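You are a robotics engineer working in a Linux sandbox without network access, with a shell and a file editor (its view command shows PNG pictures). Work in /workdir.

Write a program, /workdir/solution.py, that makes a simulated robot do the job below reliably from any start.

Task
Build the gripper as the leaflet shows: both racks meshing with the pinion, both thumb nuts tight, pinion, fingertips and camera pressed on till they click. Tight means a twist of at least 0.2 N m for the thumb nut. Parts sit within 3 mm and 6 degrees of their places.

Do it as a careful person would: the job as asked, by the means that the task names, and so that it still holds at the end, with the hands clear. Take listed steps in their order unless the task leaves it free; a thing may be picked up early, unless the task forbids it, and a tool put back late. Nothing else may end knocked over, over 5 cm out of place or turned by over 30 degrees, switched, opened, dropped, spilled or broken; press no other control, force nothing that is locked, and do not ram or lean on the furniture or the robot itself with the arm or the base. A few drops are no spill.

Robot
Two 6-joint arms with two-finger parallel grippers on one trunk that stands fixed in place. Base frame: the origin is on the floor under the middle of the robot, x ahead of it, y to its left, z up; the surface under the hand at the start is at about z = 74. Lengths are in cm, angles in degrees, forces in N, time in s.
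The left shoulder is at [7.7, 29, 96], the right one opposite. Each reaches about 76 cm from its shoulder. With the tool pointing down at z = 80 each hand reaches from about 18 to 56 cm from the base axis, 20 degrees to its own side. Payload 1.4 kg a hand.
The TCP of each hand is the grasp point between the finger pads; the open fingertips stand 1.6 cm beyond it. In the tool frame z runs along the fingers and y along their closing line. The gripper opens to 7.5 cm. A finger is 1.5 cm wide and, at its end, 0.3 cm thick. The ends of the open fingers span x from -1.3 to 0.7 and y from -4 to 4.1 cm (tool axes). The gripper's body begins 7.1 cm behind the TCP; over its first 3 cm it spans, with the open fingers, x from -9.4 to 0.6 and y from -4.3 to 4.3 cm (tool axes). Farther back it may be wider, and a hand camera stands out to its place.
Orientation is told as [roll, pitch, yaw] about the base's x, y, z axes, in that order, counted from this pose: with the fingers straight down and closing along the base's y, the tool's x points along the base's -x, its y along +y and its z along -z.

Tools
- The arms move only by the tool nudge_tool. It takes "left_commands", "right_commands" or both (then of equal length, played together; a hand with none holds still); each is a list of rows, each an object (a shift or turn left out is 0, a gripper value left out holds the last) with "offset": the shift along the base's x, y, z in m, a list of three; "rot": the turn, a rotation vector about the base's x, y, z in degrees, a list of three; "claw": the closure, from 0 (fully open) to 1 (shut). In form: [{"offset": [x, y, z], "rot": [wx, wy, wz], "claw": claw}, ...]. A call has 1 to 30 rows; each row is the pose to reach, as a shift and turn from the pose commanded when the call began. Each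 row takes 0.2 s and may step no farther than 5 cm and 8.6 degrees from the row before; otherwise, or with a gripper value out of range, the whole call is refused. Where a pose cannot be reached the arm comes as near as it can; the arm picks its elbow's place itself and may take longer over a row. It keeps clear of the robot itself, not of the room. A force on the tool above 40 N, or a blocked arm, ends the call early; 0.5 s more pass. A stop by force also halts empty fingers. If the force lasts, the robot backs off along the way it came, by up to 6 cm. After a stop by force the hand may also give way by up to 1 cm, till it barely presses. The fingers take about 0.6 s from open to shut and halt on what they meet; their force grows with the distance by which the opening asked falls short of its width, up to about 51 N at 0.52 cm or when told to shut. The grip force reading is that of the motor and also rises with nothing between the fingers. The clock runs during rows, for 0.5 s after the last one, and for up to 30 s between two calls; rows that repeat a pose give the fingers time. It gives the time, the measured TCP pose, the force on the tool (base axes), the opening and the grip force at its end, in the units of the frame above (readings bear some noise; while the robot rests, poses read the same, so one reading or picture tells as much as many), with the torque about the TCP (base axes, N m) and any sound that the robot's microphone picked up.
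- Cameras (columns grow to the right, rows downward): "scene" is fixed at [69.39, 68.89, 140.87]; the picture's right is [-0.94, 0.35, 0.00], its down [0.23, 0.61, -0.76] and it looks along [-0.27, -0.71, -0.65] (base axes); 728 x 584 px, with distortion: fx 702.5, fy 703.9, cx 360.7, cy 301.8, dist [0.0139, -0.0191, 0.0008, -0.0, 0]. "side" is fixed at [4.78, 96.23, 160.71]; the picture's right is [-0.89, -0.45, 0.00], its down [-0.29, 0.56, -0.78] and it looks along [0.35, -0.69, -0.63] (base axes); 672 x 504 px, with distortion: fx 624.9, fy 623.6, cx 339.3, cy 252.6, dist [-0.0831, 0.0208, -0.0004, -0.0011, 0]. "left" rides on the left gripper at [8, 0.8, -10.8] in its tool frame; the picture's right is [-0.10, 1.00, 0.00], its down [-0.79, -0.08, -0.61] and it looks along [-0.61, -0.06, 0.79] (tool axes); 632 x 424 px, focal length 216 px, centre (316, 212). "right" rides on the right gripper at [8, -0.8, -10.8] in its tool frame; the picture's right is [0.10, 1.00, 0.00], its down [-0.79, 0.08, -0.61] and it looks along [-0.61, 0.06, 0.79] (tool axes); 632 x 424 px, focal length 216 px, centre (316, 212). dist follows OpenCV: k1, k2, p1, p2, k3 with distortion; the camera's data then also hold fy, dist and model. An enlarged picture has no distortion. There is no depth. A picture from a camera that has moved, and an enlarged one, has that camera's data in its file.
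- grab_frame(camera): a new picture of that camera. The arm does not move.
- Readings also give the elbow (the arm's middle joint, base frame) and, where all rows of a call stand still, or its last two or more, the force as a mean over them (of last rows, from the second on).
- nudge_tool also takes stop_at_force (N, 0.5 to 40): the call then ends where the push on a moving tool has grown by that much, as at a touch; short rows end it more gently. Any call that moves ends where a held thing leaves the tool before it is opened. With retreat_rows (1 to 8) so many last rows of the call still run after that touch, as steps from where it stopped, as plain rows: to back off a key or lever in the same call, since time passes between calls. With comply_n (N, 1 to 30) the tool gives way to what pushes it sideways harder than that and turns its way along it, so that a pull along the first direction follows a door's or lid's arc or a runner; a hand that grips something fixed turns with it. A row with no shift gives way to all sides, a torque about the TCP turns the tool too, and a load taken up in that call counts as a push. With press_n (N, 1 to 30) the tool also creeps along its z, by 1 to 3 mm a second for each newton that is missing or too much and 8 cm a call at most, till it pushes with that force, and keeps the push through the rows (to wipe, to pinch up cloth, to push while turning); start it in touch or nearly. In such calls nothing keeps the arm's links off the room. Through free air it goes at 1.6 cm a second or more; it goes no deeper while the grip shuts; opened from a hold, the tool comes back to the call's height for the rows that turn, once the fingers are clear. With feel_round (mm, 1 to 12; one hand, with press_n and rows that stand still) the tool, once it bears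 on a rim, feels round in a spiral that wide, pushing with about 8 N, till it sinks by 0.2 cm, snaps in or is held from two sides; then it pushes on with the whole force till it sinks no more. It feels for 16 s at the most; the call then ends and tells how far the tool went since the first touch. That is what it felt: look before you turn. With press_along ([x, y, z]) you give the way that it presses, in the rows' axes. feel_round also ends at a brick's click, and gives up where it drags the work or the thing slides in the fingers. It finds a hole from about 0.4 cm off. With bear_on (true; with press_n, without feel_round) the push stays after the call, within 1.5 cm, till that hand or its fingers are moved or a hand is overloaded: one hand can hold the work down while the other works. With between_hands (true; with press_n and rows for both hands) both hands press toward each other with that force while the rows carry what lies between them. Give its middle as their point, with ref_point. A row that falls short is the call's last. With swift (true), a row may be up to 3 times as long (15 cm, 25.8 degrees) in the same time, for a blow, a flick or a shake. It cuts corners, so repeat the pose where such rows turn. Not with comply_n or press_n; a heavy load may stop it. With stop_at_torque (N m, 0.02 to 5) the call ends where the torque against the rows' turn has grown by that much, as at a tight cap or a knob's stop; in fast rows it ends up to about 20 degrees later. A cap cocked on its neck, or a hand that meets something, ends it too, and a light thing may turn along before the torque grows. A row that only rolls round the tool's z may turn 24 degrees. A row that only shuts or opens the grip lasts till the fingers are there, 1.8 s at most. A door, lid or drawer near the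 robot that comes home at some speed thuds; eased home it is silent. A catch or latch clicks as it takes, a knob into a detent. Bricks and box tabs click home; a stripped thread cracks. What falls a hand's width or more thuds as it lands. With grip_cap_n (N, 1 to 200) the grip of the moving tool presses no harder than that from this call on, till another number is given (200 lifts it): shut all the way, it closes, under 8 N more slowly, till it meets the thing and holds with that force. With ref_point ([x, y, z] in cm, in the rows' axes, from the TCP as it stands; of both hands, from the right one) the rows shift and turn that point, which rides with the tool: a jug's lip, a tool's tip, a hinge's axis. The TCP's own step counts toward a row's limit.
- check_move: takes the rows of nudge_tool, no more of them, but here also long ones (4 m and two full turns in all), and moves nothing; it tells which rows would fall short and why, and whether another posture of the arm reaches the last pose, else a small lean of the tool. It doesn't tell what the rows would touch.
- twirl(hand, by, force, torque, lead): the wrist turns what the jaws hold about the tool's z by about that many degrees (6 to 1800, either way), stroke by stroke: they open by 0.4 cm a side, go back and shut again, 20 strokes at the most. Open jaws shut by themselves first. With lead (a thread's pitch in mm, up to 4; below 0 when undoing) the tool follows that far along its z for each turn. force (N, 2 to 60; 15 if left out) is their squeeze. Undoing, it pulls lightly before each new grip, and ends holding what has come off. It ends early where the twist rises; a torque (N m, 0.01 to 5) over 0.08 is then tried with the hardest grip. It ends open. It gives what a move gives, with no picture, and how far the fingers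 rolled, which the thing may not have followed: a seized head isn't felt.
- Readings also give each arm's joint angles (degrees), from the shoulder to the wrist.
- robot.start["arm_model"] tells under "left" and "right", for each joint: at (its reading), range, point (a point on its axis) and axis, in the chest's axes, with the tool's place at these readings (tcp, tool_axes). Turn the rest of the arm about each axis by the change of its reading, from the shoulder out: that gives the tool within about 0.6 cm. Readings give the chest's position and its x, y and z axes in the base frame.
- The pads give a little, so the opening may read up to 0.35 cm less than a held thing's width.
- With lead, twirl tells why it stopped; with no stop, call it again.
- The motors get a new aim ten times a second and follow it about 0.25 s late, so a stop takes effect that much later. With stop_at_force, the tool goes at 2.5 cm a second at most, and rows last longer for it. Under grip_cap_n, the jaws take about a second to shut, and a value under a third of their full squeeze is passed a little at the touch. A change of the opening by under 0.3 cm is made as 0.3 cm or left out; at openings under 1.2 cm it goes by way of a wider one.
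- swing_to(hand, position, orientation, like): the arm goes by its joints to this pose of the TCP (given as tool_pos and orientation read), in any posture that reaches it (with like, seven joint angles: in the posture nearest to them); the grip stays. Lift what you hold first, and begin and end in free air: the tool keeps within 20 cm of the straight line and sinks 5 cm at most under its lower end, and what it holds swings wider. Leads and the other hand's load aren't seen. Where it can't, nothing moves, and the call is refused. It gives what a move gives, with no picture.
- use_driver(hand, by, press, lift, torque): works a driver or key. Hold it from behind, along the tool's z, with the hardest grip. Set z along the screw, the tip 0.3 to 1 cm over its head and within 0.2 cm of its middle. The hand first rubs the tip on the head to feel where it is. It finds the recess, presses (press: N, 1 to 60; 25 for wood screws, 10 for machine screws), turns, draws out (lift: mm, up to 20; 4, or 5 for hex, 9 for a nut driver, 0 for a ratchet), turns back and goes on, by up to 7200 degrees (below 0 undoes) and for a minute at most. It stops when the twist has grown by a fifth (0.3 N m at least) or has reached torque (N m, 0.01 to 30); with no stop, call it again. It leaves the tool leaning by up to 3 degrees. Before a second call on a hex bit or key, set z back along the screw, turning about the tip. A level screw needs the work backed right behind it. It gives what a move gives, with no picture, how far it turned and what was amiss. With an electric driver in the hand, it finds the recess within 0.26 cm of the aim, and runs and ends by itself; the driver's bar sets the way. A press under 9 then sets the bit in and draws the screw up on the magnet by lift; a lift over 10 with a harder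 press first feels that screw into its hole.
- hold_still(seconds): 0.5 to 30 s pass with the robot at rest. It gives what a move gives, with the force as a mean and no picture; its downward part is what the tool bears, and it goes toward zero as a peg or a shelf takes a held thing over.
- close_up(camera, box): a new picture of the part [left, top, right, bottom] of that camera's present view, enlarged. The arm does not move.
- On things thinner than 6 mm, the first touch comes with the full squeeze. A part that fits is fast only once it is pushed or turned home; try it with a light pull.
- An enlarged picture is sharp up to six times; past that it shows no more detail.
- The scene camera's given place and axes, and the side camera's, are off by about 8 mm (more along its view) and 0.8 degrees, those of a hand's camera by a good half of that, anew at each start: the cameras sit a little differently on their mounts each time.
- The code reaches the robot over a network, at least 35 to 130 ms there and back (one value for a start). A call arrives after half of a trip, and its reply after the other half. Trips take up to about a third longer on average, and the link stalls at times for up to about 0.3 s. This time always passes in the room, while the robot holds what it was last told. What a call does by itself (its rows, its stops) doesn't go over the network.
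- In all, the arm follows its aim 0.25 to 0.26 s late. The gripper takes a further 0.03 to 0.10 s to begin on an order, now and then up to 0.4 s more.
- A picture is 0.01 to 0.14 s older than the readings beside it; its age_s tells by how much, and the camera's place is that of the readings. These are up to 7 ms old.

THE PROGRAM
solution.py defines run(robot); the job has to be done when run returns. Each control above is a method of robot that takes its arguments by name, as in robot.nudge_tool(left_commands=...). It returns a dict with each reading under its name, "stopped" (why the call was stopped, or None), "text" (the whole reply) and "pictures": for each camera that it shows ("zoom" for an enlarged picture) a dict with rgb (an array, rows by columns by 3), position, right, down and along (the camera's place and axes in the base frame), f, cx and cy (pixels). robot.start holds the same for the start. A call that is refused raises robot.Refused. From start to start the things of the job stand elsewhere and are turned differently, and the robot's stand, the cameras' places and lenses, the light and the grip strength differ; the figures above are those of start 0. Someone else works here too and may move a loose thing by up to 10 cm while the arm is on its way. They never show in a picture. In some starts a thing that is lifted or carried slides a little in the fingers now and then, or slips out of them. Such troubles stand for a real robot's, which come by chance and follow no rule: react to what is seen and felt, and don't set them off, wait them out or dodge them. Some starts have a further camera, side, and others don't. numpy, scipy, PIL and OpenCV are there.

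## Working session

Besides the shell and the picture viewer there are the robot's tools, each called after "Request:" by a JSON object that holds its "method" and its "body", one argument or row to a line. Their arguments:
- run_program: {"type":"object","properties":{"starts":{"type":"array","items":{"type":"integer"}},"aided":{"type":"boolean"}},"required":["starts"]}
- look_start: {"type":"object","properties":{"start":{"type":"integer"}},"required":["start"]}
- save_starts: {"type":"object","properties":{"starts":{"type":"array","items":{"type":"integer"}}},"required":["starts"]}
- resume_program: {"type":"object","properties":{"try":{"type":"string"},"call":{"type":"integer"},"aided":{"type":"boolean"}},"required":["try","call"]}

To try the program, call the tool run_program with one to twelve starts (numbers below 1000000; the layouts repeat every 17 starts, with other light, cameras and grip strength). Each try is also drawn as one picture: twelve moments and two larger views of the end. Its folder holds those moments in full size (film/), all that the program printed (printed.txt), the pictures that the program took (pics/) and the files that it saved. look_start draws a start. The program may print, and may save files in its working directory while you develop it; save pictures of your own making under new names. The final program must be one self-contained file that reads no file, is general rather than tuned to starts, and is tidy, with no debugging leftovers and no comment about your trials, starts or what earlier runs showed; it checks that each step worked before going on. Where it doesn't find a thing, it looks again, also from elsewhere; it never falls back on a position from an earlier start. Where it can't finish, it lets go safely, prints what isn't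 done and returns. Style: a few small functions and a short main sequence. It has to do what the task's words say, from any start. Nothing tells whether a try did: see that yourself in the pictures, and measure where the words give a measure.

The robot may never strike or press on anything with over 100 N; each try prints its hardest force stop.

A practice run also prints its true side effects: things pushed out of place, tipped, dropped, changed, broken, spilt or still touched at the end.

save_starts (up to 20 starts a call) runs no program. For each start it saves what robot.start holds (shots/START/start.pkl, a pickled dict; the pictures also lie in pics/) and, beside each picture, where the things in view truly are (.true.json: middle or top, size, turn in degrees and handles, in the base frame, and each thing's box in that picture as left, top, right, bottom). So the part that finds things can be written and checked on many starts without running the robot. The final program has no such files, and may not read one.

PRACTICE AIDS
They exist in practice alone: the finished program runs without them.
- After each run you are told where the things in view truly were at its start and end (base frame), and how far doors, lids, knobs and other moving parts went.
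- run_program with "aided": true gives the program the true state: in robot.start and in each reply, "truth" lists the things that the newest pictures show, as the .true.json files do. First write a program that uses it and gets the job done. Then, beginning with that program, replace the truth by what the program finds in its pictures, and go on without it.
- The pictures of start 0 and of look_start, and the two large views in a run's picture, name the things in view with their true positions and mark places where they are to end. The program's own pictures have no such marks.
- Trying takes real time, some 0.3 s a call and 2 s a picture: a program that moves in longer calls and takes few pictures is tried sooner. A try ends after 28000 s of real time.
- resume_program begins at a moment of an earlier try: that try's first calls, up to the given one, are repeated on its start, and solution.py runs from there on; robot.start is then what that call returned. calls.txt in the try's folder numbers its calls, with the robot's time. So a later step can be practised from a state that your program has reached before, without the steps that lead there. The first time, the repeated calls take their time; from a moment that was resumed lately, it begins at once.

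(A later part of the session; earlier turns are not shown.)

```bash
cd /workdir; cat src/f_plan.py
```

```text
# ---------------------------------------------------------------- choosing hands and grasps

# Where a part can be pinched, the best first: the closing axis, the width and the point.
GRIPS = dict(body=[(Y, 5.8, (2, 0, 2.6)), (Y, 5.8, (-2, 0, 2.6))],
             servo=[(Y, 2.0, (1, 0, 3.45)), (X, 5.4, (1, 0, 2.9))],
             pinion=[(Y, 2.7, (0, 0, 0.72))],
             bearing=[(Y, 2.2, (0, 0, 0.62))],
             rack=[(Y, 0.81, (1.79, 0, 3.7)), (X, 1.14, (1.79, 0, 3.7))],
             spacer=[(Y, 1.4, (0, 0, 1.5))],
             cover=[(Y, 5.8, (0, 0, 0.3))],
             nut=[(Y, 2.5, (0, 0, 0.85))],
             finger=[(X, 1.29, (0, 1.87, 2.8)), (Y, 1.77, (0, 1.87, 2.8))],
             tip=[(Y, 2.28, (0, 0, 1.4)), (X, 1.49, (0, 0, 1.4)), (Z, 2.5, (0, 0, 1.25))],
             camera=[(X, 2.2, (0, 0, 1.7)), (Y, 1.6, (0, 0, 1.7)), (Z, 3.2, (0, 0, 1.6))])
# In how many turns about its upright axis a part looks the same.
TURNS = dict(pinion=16, bearing=24, spacer=24, nut=24, cover=2, tip=2, camera=2)
# A thumb nut's strokes: their angle and the hand's possible headings in degrees, and the hand's height over the nut.
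STROKE, HEADINGS, NUT_GRIP = 180, range(0, 360, 15), 1.95


@cache
def twins(name):
    count = TURNS.get(name, 1)
    return np.array([spin(360 * k / count) for k in range(count)])


@cache
def grasps(name, off_middle):
    """The tool's poses in the part's frame, all round each closing axis; the width held at each, and its cost."""
    poses, widths, costs = [], [], []
    shifts = [(0, 0), *ring(0.5, 4)] if off_middle else [(0, 0)]
    for (axis, width, point), flip, angle, (dx, dz) in product(GRIPS[name], (1, -1), range(0, 360, 10), shifts):
        along = spin(angle, axis)[:3, :3] @ (X if axis[2] else -Z)
        slant = abs((angle + 45) % 90 - 45) * DEG
        beyond = (0.5 - 0.6 * np.sin(slant)) / np.cos(slant)
        T = pose(point, np.c_[np.cross(flip * axis, along), flip * axis, along]) @ pose([dx, 0, dz + beyond - 1.55])
        if SHAPES[name].distance(apply(T, np.array([[-0.2, 0, 1.1]]))) < 0.1 or dx == dz == 0:
            poses.append(T)
            widths.append(width)
            costs.append(4 * np.hypot(dx, dz) + (width != widths[0]) * (0.2 if name in ("rack", "finger") else 1.5))
    return np.array(poses), np.array(widths), np.array(costs)


def laid(name, R, xy):
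    """The part resting on the table with this orientation and with its middle over xy."""
    T, shape = pose(turn=R[:3, :3]), SHAPES[name]
    return pose([*(xy - apply(T, shape.middle)[:2]), TABLE - apply(T, shape.vertices)[:, 2].min()]) @ T


def free_spots(table, thing, count=11):
    """Places in easy reach, spread over the table, with as much room round them as can be had."""
    grid = np.array(list(product(np.arange(26, 52, 1.5), np.arange(-42, 46, 1.5), [TABLE + 0.3])))
    gaps = CELL * cv2.distanceTransform(table.mat, cv2.DIST_L2, 3)[table.cell(grid)]
    for other in table.things(thing):
        gaps = np.minimum(gaps, other.shape.distance(apply(inv(other.T), grid)))
    spots = []
    for near in [(34, 0), (34, 28), (34, -28), (44, 14), (44, -14), (32, 14), (32, -14), (45, 30), (45, -30), (44, 0), (34, 42)][:count]:
        merit = gaps.clip(max=10) - 0.4 * np.linalg.norm(grid[:, :2] - near, axis=1)
        if gaps.max() > min(thing.shape.radius + 1.5, 6):
            spots.append(grid[np.where(gaps > min(thing.shape.radius + 1.5, 6), merit, -99).argmax(), :2])
            gaps[np.linalg.norm(grid[:, :2] - spots[-1], axis=1) < 5] = 0
    return spots


def strain(arm, tools, lift, slant=0.15):
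    """How awkward these tool poses are for the arm, if it also has to rise from them; inf if out of reach."""
    cost = np.full(tools.shape[:-2], np.inf)
    lean = np.arccos(-tools[..., 2, 2].clip(-1, 1)) / DEG
    usable = (np.abs(tools[..., 2, 1]) < slant) & (lean < 62)
    low, high = arm.angles(tools[usable]), arm.angles(raised(tools[usable], lift))
    room = np.minimum(arm.room(low), arm.room(high))
    stretch = np.nan_to_num(50 - np.minimum(low[:, 2], high[:, 2]) / DEG).clip(0)
    near = (room > 3) & (tools[usable][:, 0, 3] < 38)
    points = hand_points(4)[0][::4] @ tools[usable][near][:, :3, :3].swapaxes(1, 2) + tools[usable][near][:, None, :3, 3]
    room[near] = np.minimum(room[near], 3 * off_board(points).min(1) - 4)
    cost[usable] = np.where(room > 3, (lean[usable] / 30) ** 2 + ((16 - room).clip(0) / 10) ** 2 + (stretch / 20) ** 2, np.inf)
    return cost


def stroke_strain(arms, nuts):
    """How awkward a stroke on a nut at these poses is, for each arm and each heading that it may start at."""
    tools = np.array([nuts @ tool_pose(NUT_GRIP * Z, yaw) for yaw in HEADINGS])
    cost = np.array([strain(arm, tools, 4) for arm in arms])
    return np.max([np.roll(cost, k, 1) for k in range(STROKE // HEADINGS.step + 1)], 0)


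def fits(table, arm, thing, T, grasp, width, spare):
    """Whether the hand, opened wider than the part by `spare`, can come down round the part at pose T."""
    points, room = hand_points(min(width + spare, OPEN))
    if thing.shape.distance(apply(grasp, np.vstack([points, hand_points(width + 0.2)[0]]))).min() < 0:
        return False
    return all(table.clearance(apply(raised(T @ grasp, up), points), room, table.things(thing)) > 0
               and leeway(arm, arm.angles(raised(T @ grasp, 1.6 * up)), points) > 0 for up in (0, 1.5, 3))


def plan(table, thing, seat, off_middle=False):
    """The first move on the part's best way to its seat, which may lead by places on the table.

    Gives the arm, the part's pose (of those that look alike), the grasp, its width, where the part
    goes, and whether that is the seat.
    """
    name, (holds, widths, extra), arms = thing.name, grasps(thing.name, off_middle), table.arms
    between = [side for side in sides(name)[1:] if thing.T[2, 2] - 0.1 < side[2, 2] < 0.45]
    postures = [spin(yaw) for yaw in range(0, 360 // TURNS.get(name, 1), 30)]
    postures += [spin(yaw) @ side for side in between for yaw in range(0, 360, 30)]
    spots = free_spots(table, thing, 5 if off_middle or len(between) > 2 else 11)
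    places = [thing.T, *(laid(name, R, xy) for xy in spots for R in postures), seat]
    poses = np.array(places)[:, None] @ twins(name)
    tools = poses[:, :, None] @ holds
    costs = [strain(arm, tools, 5) for arm in arms]
    for arm, T in table.shunned:
        costs[arms.index(arm)] += 6 * np.exp(-(((tools - T) ** 2).sum(-2) @ [3, 3, 3, 0.1]))
    cost = np.concatenate(costs, -1) + np.tile(extra, 2)
    hull = hand_points(3)[0][ConvexHull(hand_points(3)[0]).vertices]
    lowest = np.array([(rows[..., :3] @ hull.T).min(-1) + rows[..., 3] for rows in tools[..., 2, :]])
    cost[np.tile(lowest < TABLE + 0.05, 2)] = np.inf
    cost[-1] *= 5
    checked = set()
    while True:
        best, rest = cost.min(1), np.r_[np.full(len(places) - 1, np.inf), 0]
        for _ in range(4):
            onward = (best + rest[:, None])[1:]
            total = best + onward.min(0) + 4
            rest[:-1] = total.min(1)[:-1]
        if rest[0] == np.inf and not off_middle:
            return plan(table, thing, seat, True)
        if rest[0] == np.inf:
            raise Trouble(f"there is no way to bring the {name} to its seat")
        stops, here = [], 0
        while here != len(places) - 1:
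            g = total[here].argmin()
            there = onward[:, g].argmin() + 1
            stops += [(k, cost[k, :, g].argmin(), g) for k in (here, there)]
            here = there
        for k, twin, g in set(stops) - checked:
            spare = 0.7 if k == len(places) - 1 else 1.6
            if not fits(table, arms[g // len(holds)], thing, poses[k, twin], holds[g % len(holds)], widths[g % len(holds)], spare):
                cost[k, twin, g] = np.inf
        checked.update(stops)
        if all(cost[stop] < np.inf for stop in stops):
            (_, twin, g), (there, last_twin, _) = stops[:2]
            plan.info = rest[0], len(stops) // 2, len(checked)  # dev
            return (arms[g // len(holds)], poses[0, twin], holds[g % len(holds)], widths[g % len(holds)],
                    poses[there, last_twin], len(stops) == 2)


def spare_place(table, arm):
    """The easiest free place for the held part, on the side that is about lowest now."""
    held, T = arm.held, arm.tool() @ arm.held.T
    side = max((side @ twin for side in sides(held.name) for twin in twins(held.name)), key=lambda side: side[2, :3] @ T[2, :3])
    places = np.array([laid(held.name, spin(yaw) @ side, xy) for xy in free_spots(table, held) for yaw in range(0, 360, 20)])
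    cost = strain(arm, places @ inv(held.T), 5, 1.0) + np.linalg.norm(places[:, :3, 3] - T[:3, 3], axis=1) / 20
    order = np.argsort(cost)
    return next((T for T in places[order[:40]] if fits(table, arm, held, T, inv(held.T), held.width, 1.6)), places[order[0]])


def awkwardness(arms, bodies):
    """How hard the work on a body at each of these poses would be, with the fingers straight down."""
    def each(tools):
        return np.array([strain(arm, bodies @ np.array(tools)[:, None], 5) for arm in arms])
    cost = each([tool_pose((0, -3.94, 4.5), -90)]).min((0, 1))
    for stud in (STUD, BACK @ STUD):
        cost += stroke_strain(arms, bodies @ raised(stud, 3)).min((0, 1))
    for z in (5, 13):
        cost += 2 * each([tool_pose((0, 0, z), yaw) for yaw in (0, 180)]).min((0, 1))
    return cost


def can_take(table, thing):
    holds, widths, _ = grasps(thing.name, True)
    poses = thing.T @ twins(thing.name)[:12]
    cost = np.array([strain(arm, poses[:, None] @ holds, 5) for arm in table.arms])
    return any(fits(table, table.arms[a], thing, poses[twin], holds[g], widths[g], 1.9)
               for a, twin, g in np.argwhere(cost < np.inf)[np.argsort(cost[cost < np.inf])[:120]])


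def leaves_room(table, T):
    """Whether each part can still be taken when the gripper grows at pose T."""
    trial = Table(table.arms)
    trial.body = T
    for name, _, _ in STEPS:
        near = [thing for thing in table.loose if thing.name == name and np.linalg.norm(thing.middle - T[:3, 3]) < 26]
        if any(not can_take(trial, thing) and can_take(Table(table.arms), thing) for thing in near):
            return False
        trial.built.append((name, inv(T) @ trial.seat()))
    return True


def work_places(table, body):
    """Poses for the body that make the work easy, the best first; its present one counts as somewhat better."""
    poses = np.array([body.T] + [pose([x, y, TABLE]) @ spin(yaw)
                                 for x, y, yaw in product(np.arange(33, 47, 2.5), np.arange(-35, 41, 2.5), range(0, 360, 20))])
    cost = np.max([awkwardness(table.arms, pose(dx * X) @ poses) for dx in (-1.5, 1.5)], 0)
    cost[1:] += 1.5 + np.linalg.norm(poses[1:, :2, 3] - [37, 0], axis=1) / 40
    outline = np.array(list(product(np.linspace(-6.6, 6.6, 9), np.linspace(-4.8, 2.9, 6), [0.6])))
    cramped = np.full((1, 3), np.inf)
    for k in np.argsort(cost)[:np.isfinite(cost).sum()]:
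        points = apply(poses[k], outline)
        free = k == 0 or table.mat[table.cell(points)].all() and all(
            thing.shape.distance(apply(inv(thing.T), points)).min() > 2.5 for thing in table.things(body))
        if free and cdist(cramped, [poses[k, :3, 3]]).min() > 2.5:
            if leaves_room(table, poses[k]):
                yield poses[k]
            else:
                cramped = np.vstack([cramped, poses[k, :3, 3]])


# ---------------------------------------------------------------- the leaflet's steps

# Each part, the earlier one that it goes on (0 is the body), and its seat in that one's frame.
PITCH_RADIUS = 1.2
RACK, STUD, BACK = pose([0.41, -1.875, 2.7]), pose([5.2, 0, 3.2]), spin(180)
STEPS = [("servo", 0, pose([0, 0, 0.5])), ("pinion", 1, pose([0, 0, 3.9])), ("bearing", 2, pose([0, 0, 1.0])),
         ("rack", 0, RACK), ("rack", 0, BACK @ RACK), ("spacer", 0, STUD), ("spacer", 0, BACK @ STUD),
         ("cover", 0, pose([0, 0, 5.5])), ("nut", 0, raised(STUD, 3.58)), ("nut", 0, BACK @ raised(STUD, 3.58)),
         ("finger", 4, pose([1.79, 0, 3.45])), ("finger", 5, pose([1.79, 0, 3.45])),
         ("tip", 11, pose([0, 1.875, 4.0])), ("tip", 12, pose([0, 1.875, 4.0])), ("camera", 0, pose([0, -3.94, 1.72]))]
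```

```bash
cd /workdir; cat src/g_job.py; cat dev/hook.py dev/full.py dev/tail.txt build.py
```

```text
# ---------------------------------------------------------------- taking and leaving parts

def pick(table, arm, thing, grasp, width):
    """Looks at the part twice on the way down, and takes it."""
    shapes, blockers = alone(thing.name), table.blockers(thing.middle, thing)
    turn = 1e-3 if TURNS.get(thing.name) == 24 and thing.T[2, 2] > 0.9 else 0.1
    top = thing.top - apply(thing.T @ grasp, 1.55 * Z)[2]
    arm.opening = min(width + 1.8, OPEN)
    table.travel(arm, raised(thing.T @ grasp, top + 3.0))
    table.loose.remove(thing)
    table.lost = thing.middle
    for height, slide in ((top + 0.6, 1.5), (0, 0.5)):
        T, score = measure(arm, shapes, thing.T, [0.4, 0.4, 0.15, 0.006, 0.006, turn], slide, blockers)
        log("pick", score, error(thing.T, T))
        if score < 0.35:
            raise Trouble(f"the {thing.name} is not where it was")
        thing.T = T
        arm.line(raised(T @ grasp, height), 1.0)
    arm.settle(thing.T @ grasp)
    log("settled", error(arm.tool(), thing.T @ grasp))
    arm.open_to(0)
    T = inv(arm.tool()) @ thing.T
    arm.held = Thing(thing.name, pose([0, -(T @ grasp)[1, 3], 0]) @ T, width=width)
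    if holding(arm):
        arm.rise(3.5)
    check_hold(arm)


def let_go(table, arm):
    """Opens the hand as far as there is room, and rises clear of the part; gives the part as it was left."""
    held, thing = arm.held, Thing(arm.held.name, arm.tool() @ arm.held.T)
    spare = next((spare for spare in (1.8, 1.2) if fits(table, arm, thing, thing.T, inv(held.T), held.width, spare)), 0.7)
    arm.open_to(held.width + spare)
    arm.held, table.lost = None, thing.middle
    arm.rise(thing.top - apply(arm.tool(), 1.55 * Z)[2] + 2.5)
    return thing


def put_down(table, arm, goal):
    """Sets the held part on the table; gives it as it stands there."""
    table.travel(arm, raised(goal @ inv(arm.held.T), 2.5))
    with suppress(Trouble):
        check_hold(arm)
    if not holding(arm):
        raise Trouble(f"the {arm.held.name} is not in the hand")
    arm.line(raised(goal @ inv(arm.held.T), -0.4), 0.5)
    log("put", error(goal, arm.tool() @ arm.held.T))
    thing = let_go(table, arm)
    return Thing(thing.name, pose((thing.middle - apply(goal, thing.shape.middle)) * [1, 1, 0]) @ goal)


def fetch(table, name, goal):
    """Takes a part of this kind, by way of the table if need be, so that it can go to the goal; gives the arm."""
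    parts = [thing for thing in table.loose if thing.name == name]
    if not parts:
        raise Trouble(f"the {name} is not to be found")
    thing = min(parts, key=lambda thing: np.linalg.norm(thing.middle - goal[:3, 3]))
    for _ in range(6):
        arm, thing.T, grasp, width, place, last = plan(table, thing, goal)
        log("==", name, arm.side, plan.info[1], "w", width, "at", thing.middle.round(), "lean", *(round(np.sign((T @ grasp)[2, 0]) * -np.arccos(-(T @ grasp)[2, 2].clip(-1, 1)) / DEG) for T in (thing.T, place)))
        table.make_way(arm)
        table.trying = arm, thing.T @ grasp
        pick(table, arm, thing, grasp, width)
        table.trying = arm, place @ grasp
        if last:
            arm.held.T = arm.held.T @ inv(place) @ goal
            return arm
        thing = put_down(table, arm, place)
        table.loose.append(thing)
    raise Trouble(f"the {name} cannot be held as its seat needs")


# ---------------------------------------------------------------- building parts in

# How far above its seat a part meets what guides it.
ENTRY = dict(servo=2.65, pinion=0.48, bearing=0.8, rack=0.82, spacer=4.3, cover=2.0, nut=0.72, finger=1.35, tip=2.0, camera=1.1)
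CLICKS = ("pinion", "tip", "camera")
# A thumb nut's height in the body when it is down, and the twist (N m) at which the hand takes it as tight.
NUT_DOWN, TIGHT = 6.15, 0.27


def line_up(table, arm, shift):
    """Brings the held part by sight to where the shoulder alone will lower it to its shifted seat; gives the way left."""
    held = arm.held
    lever = 0 if TURNS.get(held.name) == 24 else held.shape.radius
    for look in range(7):
        mouth = shift @ table.seat()
        _, beside, tilt = arm.miss(held.T, mouth, lever)
        gap = (arm.tool() @ held.T)[2, 3] - mouth[2, 3]
        log("line_up", look, "beside", beside, "tilt", tilt / DEG, "gap", gap)
        if gap > 1.3 or beside > 0.45 or tilt > 3 * DEG:
            if gap < 1:
                arm.rise(1.5 - gap)
            arc = arm.jacobian(arm.solve(mouth @ inv(held.T)))[:3, 1]
            arm.line(pose(arc / arc[2] * 0.65) @ mouth @ inv(held.T), 1.0)
        elif gap < 0.15:
            arm.dip(gap - 0.55)
        elif beside > 0.035 + 0.007 * look:
            arm.trim(held.T, mouth, lever)
        else:
            return gap
        sight(table, arm)
    return (arm.tool() @ held.T)[2, 3] - (shift @ table.seat())[2, 3]


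def sink(table, arm, height):
    """Takes the part down from this height for as long as it gives way or is in line; gives where it ends, 0 if home."""
    held = arm.held
    clicks = held.name in CLICKS
    forces = [19, 25, 30] if clicks else [5, 8]
    while "snap" not in arm.sounds or not clicks:
        off = sight(table, arm)
        log("sink", off)
        if off[2] < 0.17 and not clicks:
            break
        if 0.4 < off[2] < height - 0.25:
            arm.line(raised(table.seat(), -0.15) @ inv(held.T), 0.6)
        elif forces and np.hypot(*off[:2]) < (0.2 if off[2] < ENTRY[held.name] - 0.25 else 0.1):
            arm.press((arm.tool() @ held.T)[:3, 3], forces.pop(0))
        else:
            return max(off[2], 0.01)
        height = off[2]
    return 0


def insert(table, arm):
    """Brings the held part into its seat; where it is held up, it tries again a little to each side."""
    held, arm.sounds = arm.held, ""
    height = entry = ENTRY[held.name]
    for x, y in [(0, 0), (0, 0), (1, 0), (-1, 0), (0, 1), (0, -1), (0, 0)]:
        aside = table.body[:3, :2] @ (x, y)
        if height > entry - 0.7:
            arm.dip(line_up(table, arm, pose(0.06 * aside + entry * Z)) + 0.55)
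            height = entry
        else:
            arm.rise(0.6)
            arm.line(pose(0.2 * aside - 0.15 * Z) @ table.seat() @ inv(held.T), 0.6)
        height = sink(table, arm, height)
        if height == 0:
            return
    raise Trouble(f"the {held.name} does not go home")


def leave(table, arm):
    """Lets go of the part in its seat, and makes sure that it sits there."""
    name, seat, k = arm.held.name, inv(table.body) @ table.seat(), len(table.built)
    let_go(table, arm)
    table.built.append((name, seat))
    pictures = [find_body(table, arm), *side_picture(table, arm)]
    pictures[0] = arm.look(apply(table.body @ seat, SHAPES[name].vertices))
    at, score = refit(table, pictures, k, [0.2, 0.2, 0.2, 0.03, 0.03, 0.1])
    own = refit(table, pictures[:1], k, [0.2, 0.2, 0.2, 0.03, 0.03, 0.1])  # dev
    if name not in CLICKS and (score < 0.3 or np.linalg.norm(change(seat, at)[:3]) > 0.25):
        table.built.pop()
        table.loose += [Thing(name, table.body @ at)] * (score > 0.35)
        raise Trouble(f"the {name} does not sit in its place")
    if name in PLAY:
        table.built[k] = name, refit(table, pictures, k)[0]


def stroke(arm, start, degrees, torque):
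    """Turns the nut from the hand's start pose, pressing the body on the table; gives the angle if the torque stops it."""
    axis, stop = arm.tool()[:3, 3], None
    arm.open_to(0)
    path = [q + arm.load(q, axis, 14) for q in arm.round_about(arm.tool(), axis, -degrees, degrees / 27)]
    arm.play([(arm.q + path[0]) / 2, path[0]])
    try:
        arm.play(path, stop_at_torque=torque)
    except Trouble:
        if "torque" not in (arm.reply["stopped"] or ""):
            raise
        stop = True
    turn = (angle_about(Z, arm.tool()[:3, 0], start[:3, 0]) / DEG + 90) % 360 - 90
    log("stroke", degrees, turn, stop, arm.reply[arm.side + "_torque"], arm.reply[arm.side + "_wrist_force"], true("nut"))
    back = arm.round_about(start, start[:3, 3], -turn, 20)[::-1]
    arm.opening = 3.5
    arm.play(back[:1] * 2)
    arm.follow(back[1:], 2.8, swift=True)
    return stop and turn


def screw_down(table):
    """Turns the last thumb nut down, and on till a slow stroke meets the full twist at once."""
    k = len(table.built) - 1
    cost = stroke_strain(table.arms, table.body @ table.built[k][1])
    if cost.min() == np.inf:
        raise Trouble("the nut is out of reach")
    a, heading = np.unravel_index(cost.argmin(), cost.shape)
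    arm, hold, slow, idle = table.arms[a], tool_pose(NUT_GRIP * Z, HEADINGS[heading]), False, 0
    table.make_way(arm)
    arm.opening = 3.7
    table.travel(arm, raised(table.body @ table.built[k][1] @ hold, 2.5))
    for count in range(30):
        nut = refit(table, [find_body(table, arm, 1.0)], k)[0]
        nut = pose([*table.built[k][1][:2, 3], max(nut[2, 3], NUT_DOWN)], table.built[k][1][:3, :3])
        table.built[k], start, down = ("nut", nut), level(table.body @ nut) @ hold, nut[2, 3] < NUT_DOWN + 0.12
        log("nut", count, nut[2, 3], slow, idle)
        if count == 0:
            arm.line(start, 1.0)
        arm.settle(start, (0.15, 0.15, 0.12))
        turn = stroke(arm, start, 40, TIGHT - 0.05 * (idle > 7)) if slow else stroke(arm, start, STROKE, 0.16)
        if slow and down and turn is not None and turn < 15:
            return arm.rise(3.5)
        idle += down
        slow = turn is not None or idle > 6
    raise Trouble("the nut does not get tight")


# ---------------------------------------------------------------- the job

def place_body(table):
    """Stands the body where the hands can work on it from above."""
    body = next((thing for thing in table.loose if thing.name == "body"), None)
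    if body is None:
        raise Trouble("the body is not to be found")
    for goal in islice(work_places(table, body), 6):
        if np.all(goal == body.T):
            break
        try:
            plan(table, body, goal)
        except Trouble:
            continue
        table.loose.append(body := put_down(table, fetch(table, "body", goal), goal))
        break
    table.loose.remove(body)
    table.body = body.T


def build_in(table):
    """Brings the leaflet's next part to its seat."""
    name = STEPS[len(table.built) - 1][0]
    arm = fetch(table, name, table.seat())
    table.travel(arm, raised(table.seat() @ inv(arm.held.T), ENTRY[name] + 2.5))
    checkpoint("hover", arm.side)
    check_hold(arm)
    find_body(table, arm, 1.5)
    post_helper(table, arm, ENTRY[name] + 0.4)
    sight(table, arm)
    insert(table, arm)
    leave(table, arm)
    log("TRUE", true(name))


def free_hands(table):
    """Sets down what a hand still holds, and lifts the hands off the work."""
    for arm in table.arms:
        arm.rest()
        if holding(arm):
            arm.rise(5)
            table.make_way(arm)
            put_down(table, arm, spare_place(table, arm))
        elif arm is not table.helper and arm.tool()[2, 3] < TABLE + 16:
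            if arm.opening == 0:
                arm.open_to(max(arm.gap, arm.held.width if arm.held else 0) + 0.8)
            arm.rise(4)
        if arm.held:
            table.lost, arm.held = arm.tool()[:3, 3], None
    table.make_way()


def persist(table, step):
    """Tries a step again after trouble, with free hands and after looking for what has got lost."""
    for attempt in range(7):
        try:
            if attempt:
                free_hands(table)
                search(table, attempt > 2)
            return step(table)
        except Trouble as trouble:
            log("TROUBLE", trouble, true(None))
            table.shunned += [table.trying] * (table.trying is not None)
            table.trying, cause = None, trouble
    raise cause


def run(robot):
    table, done = Table([Arm(robot, side) for side in ("left", "right")]), 0
    try:
        survey(table)
        persist(table, place_body)
        for name, _, _ in STEPS:
            checkpoint("begin")
            persist(table, build_in)
            if name == "nut":
                checkpoint("screw")
                persist(table, screw_down)
            done += 1
    except Trouble as trouble:
        print(f"Not done, since {trouble}:", ", ".join(name for name, _, _ in STEPS[done:]))
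    with suppress(Trouble):
        free_hands(table)
"""development wrapper: records pictures, prints, and draws overlays"""
import sys,pickle,time,cv2,numpy as np,os
import main as M
np.set_printoptions(precision=2,suppress=True,linewidth=200)
NAMES={'gripper body':'body','servo':'servo','ball bearing':'bearing','cover plate':'cover','gear rack':'rack','black spacer':'spacer','gripper finger':'finger','brass pinion':'pinion','thumb nut':'nut','rubber fingertip':'tip','wrist camera':'camera'}
def draw(pic,items,gamma=.7,k=1,crop=False,text=''):
    im=cv2.resize((255*(pic.rgb[...,::-1]/255.)**gamma).astype(np.uint8),None,fx=k,fy=k,interpolation=cv2.INTER_CUBIC);U=[np.zeros((0,2))]
    for i,(shape,T) in enumerate(items):
        P,uv,N=pic.edges(shape,T,[(s,t,.02) for j,(s,t) in enumerate(items) if j!=i]);U.append(uv)
        if not len(P): continue
        d,w=pic.steps(uv,N,2)
        for p,ok in zip((uv+.5)*k-.5,(np.abs(d)<1.3)&(w>0)): cv2.circle(im,tuple(np.round(p*16).astype(int)),10,(0,255,255) if ok else (255,0,255),-1,cv2.LINE_AA,4)
    U=np.vstack(U)*k
    if crop and len(U): a=np.maximum(U.min(0)-25,0).astype(int);b=(U.max(0)+25).astype(int);im=im[a[1]:b[1],a[0]:b[0]].copy()
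    cv2.putText(im,text,(3,14),0,.45,(255,255,255),1,cv2.LINE_AA);return im
def pack(pic): return dict(rgb=pic.rgb,f=pic.f,cx=pic.centre[0]+.5,cy=pic.centre[1]+.5,right=pic.camera[:3,0],down=pic.camera[:3,1],along=pic.camera[:3,2],position=pic.camera[:3,3])
import json,glob
def true_pose(t):
    n=NAMES[t['name']];yaw=t['yaw']+dict(rack=180,finger=180,tip=255).get(n,0)
    R=M.spin(yaw)
    if t['tilt']>45 or (n in('tip','camera') and t['foot_top_z'][1]-t['foot_top_z'][0]<2): R=R@(M.spin(90,M.Y) if n=='tip' else M.spin(90,M.X))
    return n,M.raised(M.laid(n,R,np.array(t['centre'][:2])),t['foot_top_z'][0]-74)
def true_things(s):
    th={}
    for f in glob.glob(f'/workdir/shots/{s%17}/pics/*.true.json'):
        for t in json.load(open(f))['things']: th[(t['name'],tuple(t['centre']))]=t
    return list(th.values())
def true_table(things,arms=None):
    tb=M.Table(arms)
    for t in things:
        n,T=true_pose(t)
        if n=='body': tb.body=T;continue
        tb.loose.append(M.Thing(n,T))
        if n in M.STANDS: tb.stands.append(M.Thing('stand',T,M.STANDS[n][1]))
    return tb
class Fake:
    def __init__(s,n): s.start=pickle.load(open(f'/workdir/shots/{n}/start.pkl','rb'))
def show(T):
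    l=np.degrees(np.arccos(np.clip(abs(T[2,2]),0,1)));return '(%.2f %.2f %.2f y%.1f t%.1f)'%(*T[:3,3],np.degrees(np.arctan2(T[1,0],T[0,0])),l)
def err(e): return '[%.1f %.1f %.1f mm|%.1f %.1f %.1f]'%(*(e[:3]*10),*np.degrees(e[3:]))
import copy
class Proxy:
    "counts calls, keeps the last truth"
    def __init__(s,robot,n=0): s._r=robot;s.start=robot.start;s.n=n;s.truth=robot.start.get('truth',[]);s.last=robot.start;s.pics=0
    def __getattr__(s,k):
        if k.startswith('_'): raise AttributeError(k)
        f=getattr(s._r,k)
        if isinstance(f,type): return f
        def g(**a):
            s.n+=1;r=f(**a);s.last=r;s.pics+=k in('close_up','grab_frame')
            if r.get('truth'): s.truth=r['truth']
            with open('replies.txt','a') as o: o.write(f"#{s.n} {k} {({x:y for x,y in a.items() if 'commands' not in x})} rows={len(a.get('left_commands',a.get('right_commands',[])))}\n{r['text']}\n")
            if r.get('stopped') or r.get('heard'): M.log('#%d'%s.n,'stopped:',r.get('stopped'),'heard:',r.get('heard'))
            return r
        return g
def save(fn,robot,state):
    for a in state['arms']: a.robot=None
    pickle.dump((robot.n,state),open(fn,'wb'))
    for a in state['arms']: a.robot=robot
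    print('saved',fn,'call',robot.n)
def load(fn,robot):
    n,state=pickle.load(open(fn,'rb'));robot=Proxy(robot,n)
    for a in state['arms']: a.robot=robot
    return robot,state
def start_no(): return int(os.getcwd().split('start')[-1].split('_')[0])
FITS=[]
_fit=M.fit
def fit(pictures,shapes,T,*a,**k):
    r=_fit(pictures,shapes,T,*a,**k)
    for p in pictures:
        same=[i for i,f in enumerate(FITS) if f[0] is p and f[1][0][0] is shapes[0][0]]
        if not same: FITS.append((p,shapes,r[0],r[1],p.camera));del FITS[:-12]
        elif r[1]>FITS[same[0]][3]: FITS[same[0]]=(p,shapes,r[0],r[1],p.camera)
    return r
KEEP=[False];M.fit=fit
def sheet(fn='fits.png',n=4,w=380,sel=slice(None)):
    from plot import grid
    ims=[]
    for i,(p,sh,T,sc,cam) in list(enumerate(FITS))[sel]:
        T=p.camera@M.inv(cam)@T
        im=draw(p,[(s,T@at) for s,at in sh],crop=True)[::-1,::-1];k=min(w/im.shape[1],w*.75/im.shape[0]);im=cv2.resize(im,None,fx=k,fy=k,interpolation=cv2.INTER_AREA)
        cv2.putText(im,f'{i} {sc:.2f}',(3,14),0,.45,(255,255,255),1,cv2.LINE_AA);ims.append(im)
    if ims: grid(ims,n,fn)
def rel(robot,name,near=None):
    "true centre of a part in the body frame"
    b=[t for t in robot.truth if t['name']=='gripper body']
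    if not b: return None
    B=true_pose(b[0])[1];o=[]
    for t in robot.truth:
        if NAMES.get(t['name'])==name:
            c=M.apply(M.inv(B),np.array(t['centre']))
            if np.linalg.norm(c[:2])<9: o.append('(%.2f %.2f foot %.1f top %.1f yaw %.0f tilt %.0f)'%(c[0],c[1],t['foot_top_z'][0]-74,t['foot_top_z'][1]-74,(t['yaw']-b[0]['yaw']+180)%360-180,t['tilt']))
    return ' '.join(o)+' body %s %s'%(b[0]['centre'],b[0]['yaw'])
def extra(r):
    import re
    return ' | '.join(l for l in r['text'].splitlines() if not re.match(r'(left_|right_|chest|left joints|right joints)',l))
class Session:
    "a development run with checkpoints"
    def __init__(s,robot,fn=None):
        s.t0=time.time();s.table=None;s.robot=Proxy(robot)
        if fn:
            s.robot.n,s.table,s.side=pickle.load(open('/workdir/runs/'+fn,'rb'))
            for a in s.table.arms: a.robot=s.robot;a.read(robot.start)
            s.table.helper=getattr(s.table,'helper',None)
        M.checkpoint=s.checkpoint;M.true=s.true;init=M.Table.__init__
        def grab(t,arms):
            init(t,arms);s.table=s.table or t
        M.Table.__init__=grab
        look=M.Arm.look
        def keep(arm,*a,**k):
            p=look(arm,*a,**k);M.log('#%d'%s.robot.n) if 0 else None;return p
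        M.Arm.look=keep
    def true(s,name):
        if name is None:
            s.sheet();return 'call %d t %s'%(s.robot.n,s.robot.last.get('t'))
        return rel(s.robot,name)
    def sheet(s): sheet('fits%d.jpg'%s.robot.n,n=4,w=300,sel=slice(-12,None))
    def checkpoint(s,tag,side=None):
        arms=s.table.arms;keep=[(a.reply,a.lens.smooth,a.lens.rgb) for a in arms]
        for a in arms: a.robot=a.reply=a.lens.smooth=a.lens.rgb=None
        pickle.dump((s.robot.n,s.table,side),open(f'{len(s.table.built)}{tag}_{s.robot.n}.pkl','wb'))
        for a,k in zip(arms,keep): a.robot=s.robot;a.reply,a.lens.smooth,a.lens.rgb=k
        if tag=='begin': M.log('STEP',len(s.table.built),'call',s.robot.n,'t',s.robot.last.get('t'),'real %.0f cpu %.0f'%(time.time()-s.t0,time.process_time()))
    def arm(s): return s.table.arms[s.side=='right']
    def steps(s,end=16):
        try:
            while len(s.table.built)<end:
                s.checkpoint('begin');M.persist(s.table,M.build_in)
                if s.table.built[-1][0]=='nut': s.checkpoint('screw');M.persist(s.table,M.screw_down)
        except M.Trouble as e: print('TROUBLE',e)
        s.checkpoint('begin')
import sys; sys.path.insert(0,'/workdir/dev')
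import hook,main
def run(robot):
    s=hook.Session(robot);main.run(s.robot);print('built',len(s.table.built)-1,'cpu %.0f'%hook.time.process_time())


def true(name):
    return ""


def true_hold(arm, T):
    return ""


def checkpoint(*a, **k):
    pass


def log(*items):
    print(*(f"[{' '.join(f'{v:.1f}' for v in i * np.repeat([10, 1 / DEG], 3))}]" if np.shape(i) == (6,) else
            round(i, 2) if isinstance(i, float) else i for i in items), file=open('log.txt', 'a'))
import glob,sys,re
s='\n\n'.join(open(f).read().rstrip('\n')+'\n' for f in sorted(glob.glob('/workdir/src/*.py')))
dev=open('/workdir/dev/tail.txt').read()
open('/workdir/dev/main.py','w').write(s+dev)
if sys.argv[1:]==['final']:
    out=[l for l in s.split('\n') if not re.match(r'\s*(log|checkpoint)\(',l) and not l.endswith('# dev')]
    open('/workdir/solution.py','w').write('\n'.join(out))
```

```bash
cd /workdir; cat dev/st2.py; python3 dev/st2.py 037; grep -n "== camera" -A45 runs/037_start26/log.txt | cut -c1-170 | head -150
```

```text
import sys,glob,re,collections
for f in sorted(sum((glob.glob(f'/workdir/runs/{a}_*/log.txt') for a in sys.argv[1:]),[])):
    L=open(f).read().split('\n');out=[];name='';n=0;mv=0
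    for i,l in enumerate(L):
        if l.startswith('=='): name=l.split()[1];n=0;mv+=1
        if l.startswith('line_up 0'): n+=1
        if l.startswith('TRUE'): out.append(f'{name[:3]}{n}'+(f'/{mv}' if mv>1 else ''));mv=0;n=0
        if l.startswith('STEP 1 '): mv=0
        if l.startswith('TROUBLE'):
            t=re.sub(r'the |arm was |stopped in row \d+ \(\w+ hand\): |\(readings.*measured one|; commanded.*one| t [\dN].*','',re.sub('the ','',l[8:]))
            out.append(f'\n    !{name}{n}: {t[:90]}\n   ');n=0
    print(f.split('/')[-2],' '.join(out).replace('\n    \n','\n'))
037_start25 ser1/2 pin1 bea1 rac1 rac1 spa1 spa1 cov1 nut1 
    !nut0: left stopped: force on tool passed its limit at 40 N  call 646
    nut1 
    !nut0: body is not where it was call 905
    !nut0: left stopped: force on tool passed its limit at 40 N  call 923
    fin1 
    !finger7: finger does not go home call 1458
    fin1/2 tip1/3 tip1/2 cam7/3
037_start26 
    !servo1: right stopped: out of reach call 163
    ser1/3 pin1 bea1 rac1 rac1 spa1 spa1 cov1 nut1 
    !nut0: left stopped: force on tool passed its limit at 40 N  call 736
    !nut0: body is not where it was call 768
    nut2 
    !nut0: left stopped: force on tool passed its limit at 40 N  call 1172
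    fin1/2 fin1/2 
    !tip0: left stopped: force on tool passed its limit at 40 N  call 1580
    tip1/4 tip1/3 
    !camera4: left arm cannot reach call 1982
    !camera0: left stopped: force on tool passed its limit at 40 N  call 1987
    !camera1: body is not where it was call 2050
    !camera7: camera does not go home call 2328
    !camera1: body is not where it was call 2431
    !camera7: camera does not go home call 2705
    !camera1: body is not where it was call 2801
   
037_start27 ser1/2 
    !pinion0: left stopped: held thing left tool call 201
    pin1/2 bea2 rac1/2 rac1 spa2/2 spa1 
    !cover0: right stopped: held thing left tool call 680
    cov1/2 nut1 nut1 
    !nut0: right stopped: force on tool passed its limit at 40 N  call 1193
    !nut0: right stopped: force on tool passed its limit at 40 N  call 1233
    !finger0: finger is not where it was call 1299
    fin1/4 fin1/2 tip2/2 
    !tip0: there is no way to bring tip to its seat call 1633
    !tip0: there is no way to bring tip to its seat call 1640
    !tip0: there is no way to bring tip to its seat call 1642
    !tip0: there is no way to bring tip to its seat call 1644
    !tip0: there is no way to bring tip to its seat call 1646
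    !tip0: there is no way to bring tip to its seat call 1648
    !tip0: there is no way to bring tip to its seat call 1650
   
037_start28 ser1/2 pin1 bea1 rac2 
    !rack1: left stopped: out of reach call 419
    rac2/2 
    !spacer0: spacer is not where it was call 609
    spa1/2 spa1 cov1 nut1 
    !nut0: left stopped: force on tool passed its limit at 40 N  call 911
    nut1 fin1 
    !finger0: finger is not in hand call 1435
    fin1/3 tip1/3 tip1/2 
    !camera0: right stopped: force on tool passed its limit at 40 N  call 1743
    !camera7: camera does not go home call 2031
    !camera1: body is not where it was call 2126
    !camera1: body is not where it was call 2226
    !camera1: camera sits askew in hand call 2314
    !camera7: camera does not go home call 2623
    cam7/15
037_start29 ser1 pin1 bea1 rac1 rac2 spa1 
    !spacer0: spacer is not where it was call 545
    !spacer0: spacer is not where it was call 557
    !spacer0: left stopped: force on tool passed its limit at 40 N  call 558
    !spacer7: spacer does not go home call 981
    !spacer7: spacer does not go home call 1290
    !spacer0: spacer is not in hand call 1336
    !spacer5: spacer does not go home call 1618
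   
037_start30 
    !servo0: left stopped: held thing left tool call 131
    !servo1: right stopped: out of reach call 214
    ser1/5 pin1 bea1 rac1 
    !rack0: left arm cannot reach call 471
    rac2/3 spa1 spa1/2 
    !cover0: right stopped: held thing left tool call 838
    cov1/2 nut1 nut1 
    !nut0: right stopped: force on tool passed its limit at 40 N  call 1230
    !nut0: right stopped: force on tool passed its limit at 40 N  call 1280
    !nut0: body is not where it was call 1311
    !nut0: right stopped: force on tool passed its limit at 40 N  call 1329
    fin1 fin1 
    !finger0: there is no way to bring tip to its seat call 1696
    !finger0: there is no way to bring tip to its seat call 1703
    !finger0: there is no way to bring tip to its seat call 1705
    !finger0: there is no way to bring tip to its seat call 1707
    !finger0: there is no way to bring tip to its seat call 1709
    !finger0: there is no way to bring tip to its seat call 1711
    !finger0: there is no way to bring tip to its seat call 1713
   
037_start31 ser1 pin1 bea1 rac1 rac1 spa1 spa1 cov1 nut1 
    !nut0: left stopped: force on tool passed its limit at 40 N  call 819
    !nut0: left stopped: force on tool passed its limit at 40 N  call 914
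    !nut1: left stopped: out of reach call 1049
    nut1/2 
    !nut0: right stopped: force on tool passed its limit at 40 N  call 1167
    fin1/2 fin3/2 tip1/2 tip3/3 cam4/3
037_start32 ser1/2 pin1 bea1 rac1 rac1 spa1 spa1 cov1 nut1 
    !nut0: right stopped: force on tool passed its limit at 40 N  call 645
    nut2 
    !nut0: right stopped: force on tool passed its limit at 40 N  call 1025
    fin1/2 
    !finger0: right arm cannot reach call 1290
    fin1/2 tip1/3 tip1/3 cam1/3
1030:== camera left 3 w 2.2 at [49. 37. 75.] lean 0 0
1031-pick 0.51 [-1.0 -0.9 -2.5 0.0 -0.0 0.3]
1032-pick 0.6 [0.1 -0.8 0.2 -0.4 -0.0 -0.2]
1033-settled [-1.4 -1.0 -1.1 -0.2 0.6 0.2]
1034-held 0 0.62 0.62 [1.8 0.2 -0.2 -0.8 3.0 0.5] gap -0.05
1035-held 0 0.65 0.65 [0.2 -0.2 -0.2 0.5 0.7 0.3] gap -0.05
1036-put [-4.9 2.3 -1.1 0.5 0.7 0.1]
1037:== camera left 2 w 2.2 at [39. 30. 75.] lean 50 -40
1038-pick 0.51 [0.2 -0.4 -2.9 0.0 0.2 0.1]
1039-pick 0.56 [-0.2 0.1 -0.1 1.0 0.6 -0.0]
1040-settled [1.2 -1.0 0.6 0.3 -0.1 -0.3]
1041-held 0 0.57 0.57 [1.4 -0.1 -1.8 0.4 0.2 0.3] gap -0.09
1042-held 0 0.6 0.6 [0.4 0.5 -0.5 -0.6 0.2 -0.4] gap -0.09
1043-put [-3.8 -2.2 0.6 -0.9 1.0 -0.3]
1044:== camera left 1 w 2.2 at [39. 30. 76.] lean 0 -1
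1045-pick 0.55 [2.6 -1.8 -1.0 0.5 0.1 -0.7]
1046-pick 0.55 [-0.3 0.6 -0.3 0.1 0.1 0.2]
1047-settled [1.0 -0.6 0.1 0.0 -0.1 -0.1]
1048-held 0 0.6 0.6 [-0.5 0.1 0.4 0.0 -0.1 -0.1] gap -0.09
1049-held 0 0.58 0.58 [-0.2 0.0 0.1 -0.1 -0.1 0.1] gap -0.09
1050-body 0.7 [-0.7 -2.5 -1.2 -0.5 0.0 -0.2]
1051-helper 105 70 9 -2.52 -2.94
1052-body 0.66 [-0.8 0.7 -0.3 0.0 0.2 0.1]
1053-side 0.68 [5.8 -0.3 3.2 0.1 -0.7 -0.2]
1054-held 1 0.62 0.62 [0.1 0.1 -0.2 -0.1 0.1 -0.2] gap -0.09
1055-line_up 0 beside 1.8 tilt 5.82 gap 2.6
1056-body 0.67 [0.9 -0.8 0.7 -0.1 -0.2 -0.1]
1057-side 0.66 [4.8 0.6 2.5 0.3 -0.5 -0.0]
1058-held 1 0.53 0.53 [-0.8 -0.0 1.1 0.3 -0.1 0.3] gap -0.09
1059-line_up 1 beside 0.31 tilt 1.2 gap 0.22
1060-body 0.67 [0.1 0.7 -0.1 0.0 0.1 0.2]
1061-side 0.65 [4.5 0.0 2.6 0.3 -0.6 -0.2]
1062-held 1 0.61 0.61 [-0.3 -0.2 -0.5 0.3 -1.6 -0.2] gap -0.09
1063-line_up 2 beside 0.07 tilt 0.41 gap 0.35
1064-body 0.68 [0.5 0.5 -0.2 -0.0 -0.0 0.1]
1065-side 0.68 [3.3 -0.1 2.7 0.2 -0.5 -0.3]
1066-held 1 0.58 0.58 [0.3 -0.0 -0.5 -0.1 -0.1 -0.2] gap -0.12
1067-line_up 3 beside 0.09 tilt 0.75 gap 0.4
1068-body 0.69 [-0.1 0.1 0.1 0.0 -0.0 -0.0]
1069-side 0.66 [2.9 0.1 2.4 0.2 -0.5 -0.2]
1070-held 1 0.47 0.47 [-0.1 -0.1 1.0 0.3 1.6 0.7] gap -0.12
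1071-line_up 4 beside 0.13 tilt 0.95 gap 0.28
1072-body 0.68 [-0.4 0.3 -0.1 0.0 0.1 0.0]
1073-side 0.66 [3.2 -0.1 2.5 0.2 -0.6 -0.2]
1074-held 1 0.51 0.51 [-0.3 -0.3 0.4 0.7 -0.2 0.4] gap -0.12
1075-line_up 5 beside 0.09 tilt 1.04 gap 0.25
1076-body 0.69 [0.1 -0.2 0.0 -0.0 -0.0 0.0]
1077-side 0.66 [2.6 0.3 2.4 0.2 -0.5 -0.1]
1078-held 1 0.54 0.54 [-0.3 -0.4 0.1 0.8 -0.3 0.2] gap -0.09
1079-line_up 6 beside 0.02 tilt 1.42 gap 0.27
1080-body 0.66 [-0.7 -0.1 -0.1 0.1 0.1 -0.0]
1081-side 0.67 [3.0 0.4 2.5 0.0 -0.5 -0.1]
1082-held 1 0.55 0.55 [1.4 0.2 -2.0 -0.5 -0.4 0.3] gap -0.09
1083-sink [-0.8 -0.8 9.9 -0.8 0.2 -0.5]
1084-line_up 0 beside 0.1 tilt 0.85 gap -0.11
1085-body 0.65 [0.4 0.1 0.4 -0.0 -0.1 0.0]
1086-side 0.66 [2.7 0.4 2.0 0.1 -0.5 -0.1]
1087-held 1 0.5 0.5 [0.9 0.3 -1.2 -0.7 0.1 -0.5] gap -0.09
1088-line_up 1 beside 0.21 tilt 0.95 gap 0.35
1089-body 0.64 [0.5 0.5 -0.0 -0.0 0.0 0.2]
--
1175:== camera left 1 w 2.2 at [45. 30. 76.] lean -28 -30
1176-pick 0.41 [-0.3 -1.8 -0.3 0.0 0.0 0.2]
1177-pick 0.44 [-0.1 -0.8 0.4 0.0 -0.0 -0.4]
1178-settled [-1.4 -1.2 1.0 -0.6 0.1 0.2]
1179-held 0 0.54 0.54 [-1.1 0.0 2.0 0.3 -1.0 0.4] gap -0.12
1180-held 0 0.57 0.57 [-0.1 -0.3 0.2 0.4 -0.1 0.3] gap -0.12
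1181-body 0.68 [-0.6 -1.4 -0.9 -0.0 0.0 -0.1]
1182-helper 120 70 6 -3.63 -3.66
1183-body 0.66 [-0.4 0.3 0.0 0.1 0.1 -0.0]
1184-side 0.72 [7.2 0.8 1.9 0.1 -1.1 0.1]
1185-held 1 0.63 0.63 [0.3 0.7 0.4 -1.1 1.0 -0.6] gap -0.12
1186-line_up 0 beside 1.71 tilt 6.95 gap 3.29
1187-body 0.66 [1.5 -0.3 -1.9 0.0 -0.3 -0.1]
1188-side 0.7 [6.0 0.2 3.7 -0.0 -0.7 0.1]
1189-held 1 0.62 0.62 [0.2 0.6 0.1 -1.2 0.5 -0.8] gap -0.12
1190-line_up 1 beside 1.79 tilt 8.4 gap 3.28
1191-body 0.67 [0.1 -0.0 -0.1 0.1 -0.1 -0.1]
1192-side 0.69 [5.1 0.2 3.5 -0.1 -0.6 0.2]
1193-held 1 0.6 0.6 [0.1 0.1 0.1 -0.2 0.3 -0.0] gap -0.12
1194-line_up 2 beside 1.8 tilt 8.64 gap 3.27
1195-body 0.68 [-0.0 -0.2 -0.1 0.0 -0.0 -0.0]
1196-side 0.69 [4.8 0.2 3.5 -0.2 -0.6 0.2]
1197-held 1 0.59 0.59 [0.1 0.0 0.1 0.0 0.3 -0.2] gap -0.12
1198-line_up 3 beside 1.81 tilt 8.95 gap 3.27
1199-body 0.68 [-0.3 0.3 0.1 0.1 0.0 -0.0]
1200-side 0.69 [4.6 -0.3 3.2 -0.3 -0.6 0.3]
1201-held 1 0.57 0.57 [0.0 0.2 -0.2 -0.3 -0.1 -0.3] gap -0.12
1202-line_up 4 beside 1.83 tilt 8.73 gap 3.3
1203-body 0.66 [0.0 0.1 -0.1 -0.0 -0.0 0.0]
1204-side 0.68 [4.3 -0.5 3.1 -0.3 -0.6 0.3]
1205-held 1 0.58 0.58 [0.4 -0.6 0.0 0.8 0.9 0.7] gap -0.12
1206-line_up 5 beside 1.81 tilt 8.64 gap 3.33
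1207-body 0.66 [0.2 0.1 0.1 0.1 -0.0 0.0]
1208-side 0.69 [3.5 -0.5 2.9 -0.4 -0.5 0.3]
1209-held 1 0.57 0.57 [-0.3 0.2 0.1 -0.6 -0.3 0.3] gap -0.12
1210-line_up 6 beside 1.81 tilt 8.67 gap 3.3
1211-body 0.66 [0.1 0.1 -0.1 -0.0 -0.0 0.0]
1212-side 0.69 [3.2 -0.8 2.9 -0.4 -0.4 0.3]
1213-held 1 0.61 0.61 [0.1 0.1 -0.2 0.1 0.0 -0.3] gap -0.12
1214-body 0.14 [-0.6 -1.4 -2.3 -0.9 -0.3 1.3]
1215-body again 0.72 [-10.2 -8.3 -0.4 0.1 0.4 1.2]
1216-TROUBLE the body is not where it was call 2050 t None
1217-held 0 0.51 0.51 [-0.8 -0.7 -0.7 1.7 -2.5 0.8] gap -0.12
1218-put [-0.9 -1.4 -1.7 0.2 0.0 -0.4]
1219-identify [42.5 23.8 74.8] 2.75 [('camera', 4.7), ('camera', 3.0)]
1220:== camera left 1 w 2.2 at [43. 24. 76.] lean 0 -1
1221-pick 0.59 [-0.2 1.4 -1.4 0.4 0.3 0.9]
1222-pick 0.49 [-0.0 0.4 -0.5 0.2 0.2 -0.0]
1223-settled [1.7 0.3 1.8 0.3 0.5 0.1]
1224-held 0 0.64 0.64 [-1.0 0.3 -1.2 -0.2 -0.9 0.5] gap -0.05
1225-held 0 0.44 0.44 [-0.1 0.0 0.1 -0.2 0.7 -0.1] gap -0.05
1226-body 0.66 [4.0 -1.7 1.7 -0.8 -0.3 0.4]
1227-helper 105 70 9 -2.41 -2.88
1228-body 0.58 [-1.3 1.6 -0.1 0.4 0.2 -0.1]
1229-side 0.68 [5.4 -1.2 3.2 -0.3 -0.7 -0.3]
1230-held 1 0.62 0.62 [0.1 0.0 -0.2 0.0 -0.0 0.1] gap -0.05
1231-line_up 0 beside 2.64 tilt 7.86 gap 3.41
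1232-body 0.6 [1.0 -1.9 -1.1 -0.3 -0.1 0.0]
1233-side 0.69 [4.1 0.6 4.0 -0.0 -0.6 -0.2]
1234-held 1 0.61 0.61 [-0.0 -0.0 -0.0 0.1 -0.0 0.0] gap -0.05
1235-line_up 1 beside 2.61 tilt 7.77 gap 3.4
1236-body 0.59 [0.1 0.1 0.0 0.0 -0.0 -0.0]
1237-side 0.67 [3.6 0.4 3.8 0.1 -0.6 -0.0]
1238-held 1 0.64 0.64 [-0.1 -0.0 0.1 -0.0 0.0 -0.1] gap -0.05
1239-line_up 2 beside 2.53 tilt 7.66 gap 3.38
1240-body 0.6 [0.1 0.1 -0.0 0.1 -0.0 0.1]
1241-side 0.67 [3.0 0.1 3.7 -0.1 -0.5 -0.2]
1242-held 1 0.63 0.63 [-0.0 -0.0 0.0 0.0 0.0 0.0] gap -0.05
1243-line_up 3 beside 2.45 tilt 7.54 gap 3.37
1244-body 0.61 [0.0 -0.2 -0.2 0.0 0.0 -0.0]
1245-side 0.67 [2.8 0.3 3.7 -0.1 -0.5 -0.1]
1246-held 1 0.61 0.61 [0.0 0.0 -0.1 0.0 -0.0 0.1] gap -0.05
1247-line_up 4 beside 2.39 tilt 7.68 gap 3.38
1248-body 0.61 [-0.0 -0.1 0.2 -0.0 -0.0 -0.0]
1249-side 0.65 [2.5 0.3 3.4 -0.1 -0.4 -0.0]
1250-held 1 0.59 0.59 [0.0 0.0 -0.1 -0.1 -0.0 -0.1] gap -0.05
1251-line_up 5 beside 2.33 tilt 7.65 gap 3.39
1252-body 0.61 [0.2 -0.0 -0.0 -0.0 -0.1 -0.1]
1253-side 0.65 [2.1 0.2 3.3 -0.1 -0.4 0.0]
1254-held 1 0.6 0.6 [-0.0 0.0 0.0 -0.0 0.0 -0.0] gap -0.05
1255-line_up 6 beside 2.26 tilt 7.55 gap 3.38
1256-body 0.62 [0.1 0.2 -0.1 0.0 0.0 0.0]
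1257-side 0.65 [1.6 -0.1 3.2 -0.2 -0.3 -0.0]
1258-held 1 0.61 0.61 [0.0 0.0 -0.1 0.0 -0.0 0.0] gap -0.05
1259-body 0.66 [-1.6 0.7 -0.5 0.1 0.1 -0.1]
1260-side 0.66 [3.0 -0.8 3.7 -0.3 -0.5 0.1]
1261-held 1 0.59 0.59 [0.1 0.0 -0.1 -0.0 -0.1 -0.0] gap -0.05
1262-sink [-7.4 -1.1 45.2 -1.1 5.0 0.4]
1263-line_up 0 beside 2.21 tilt 10.17 gap 3.42
```

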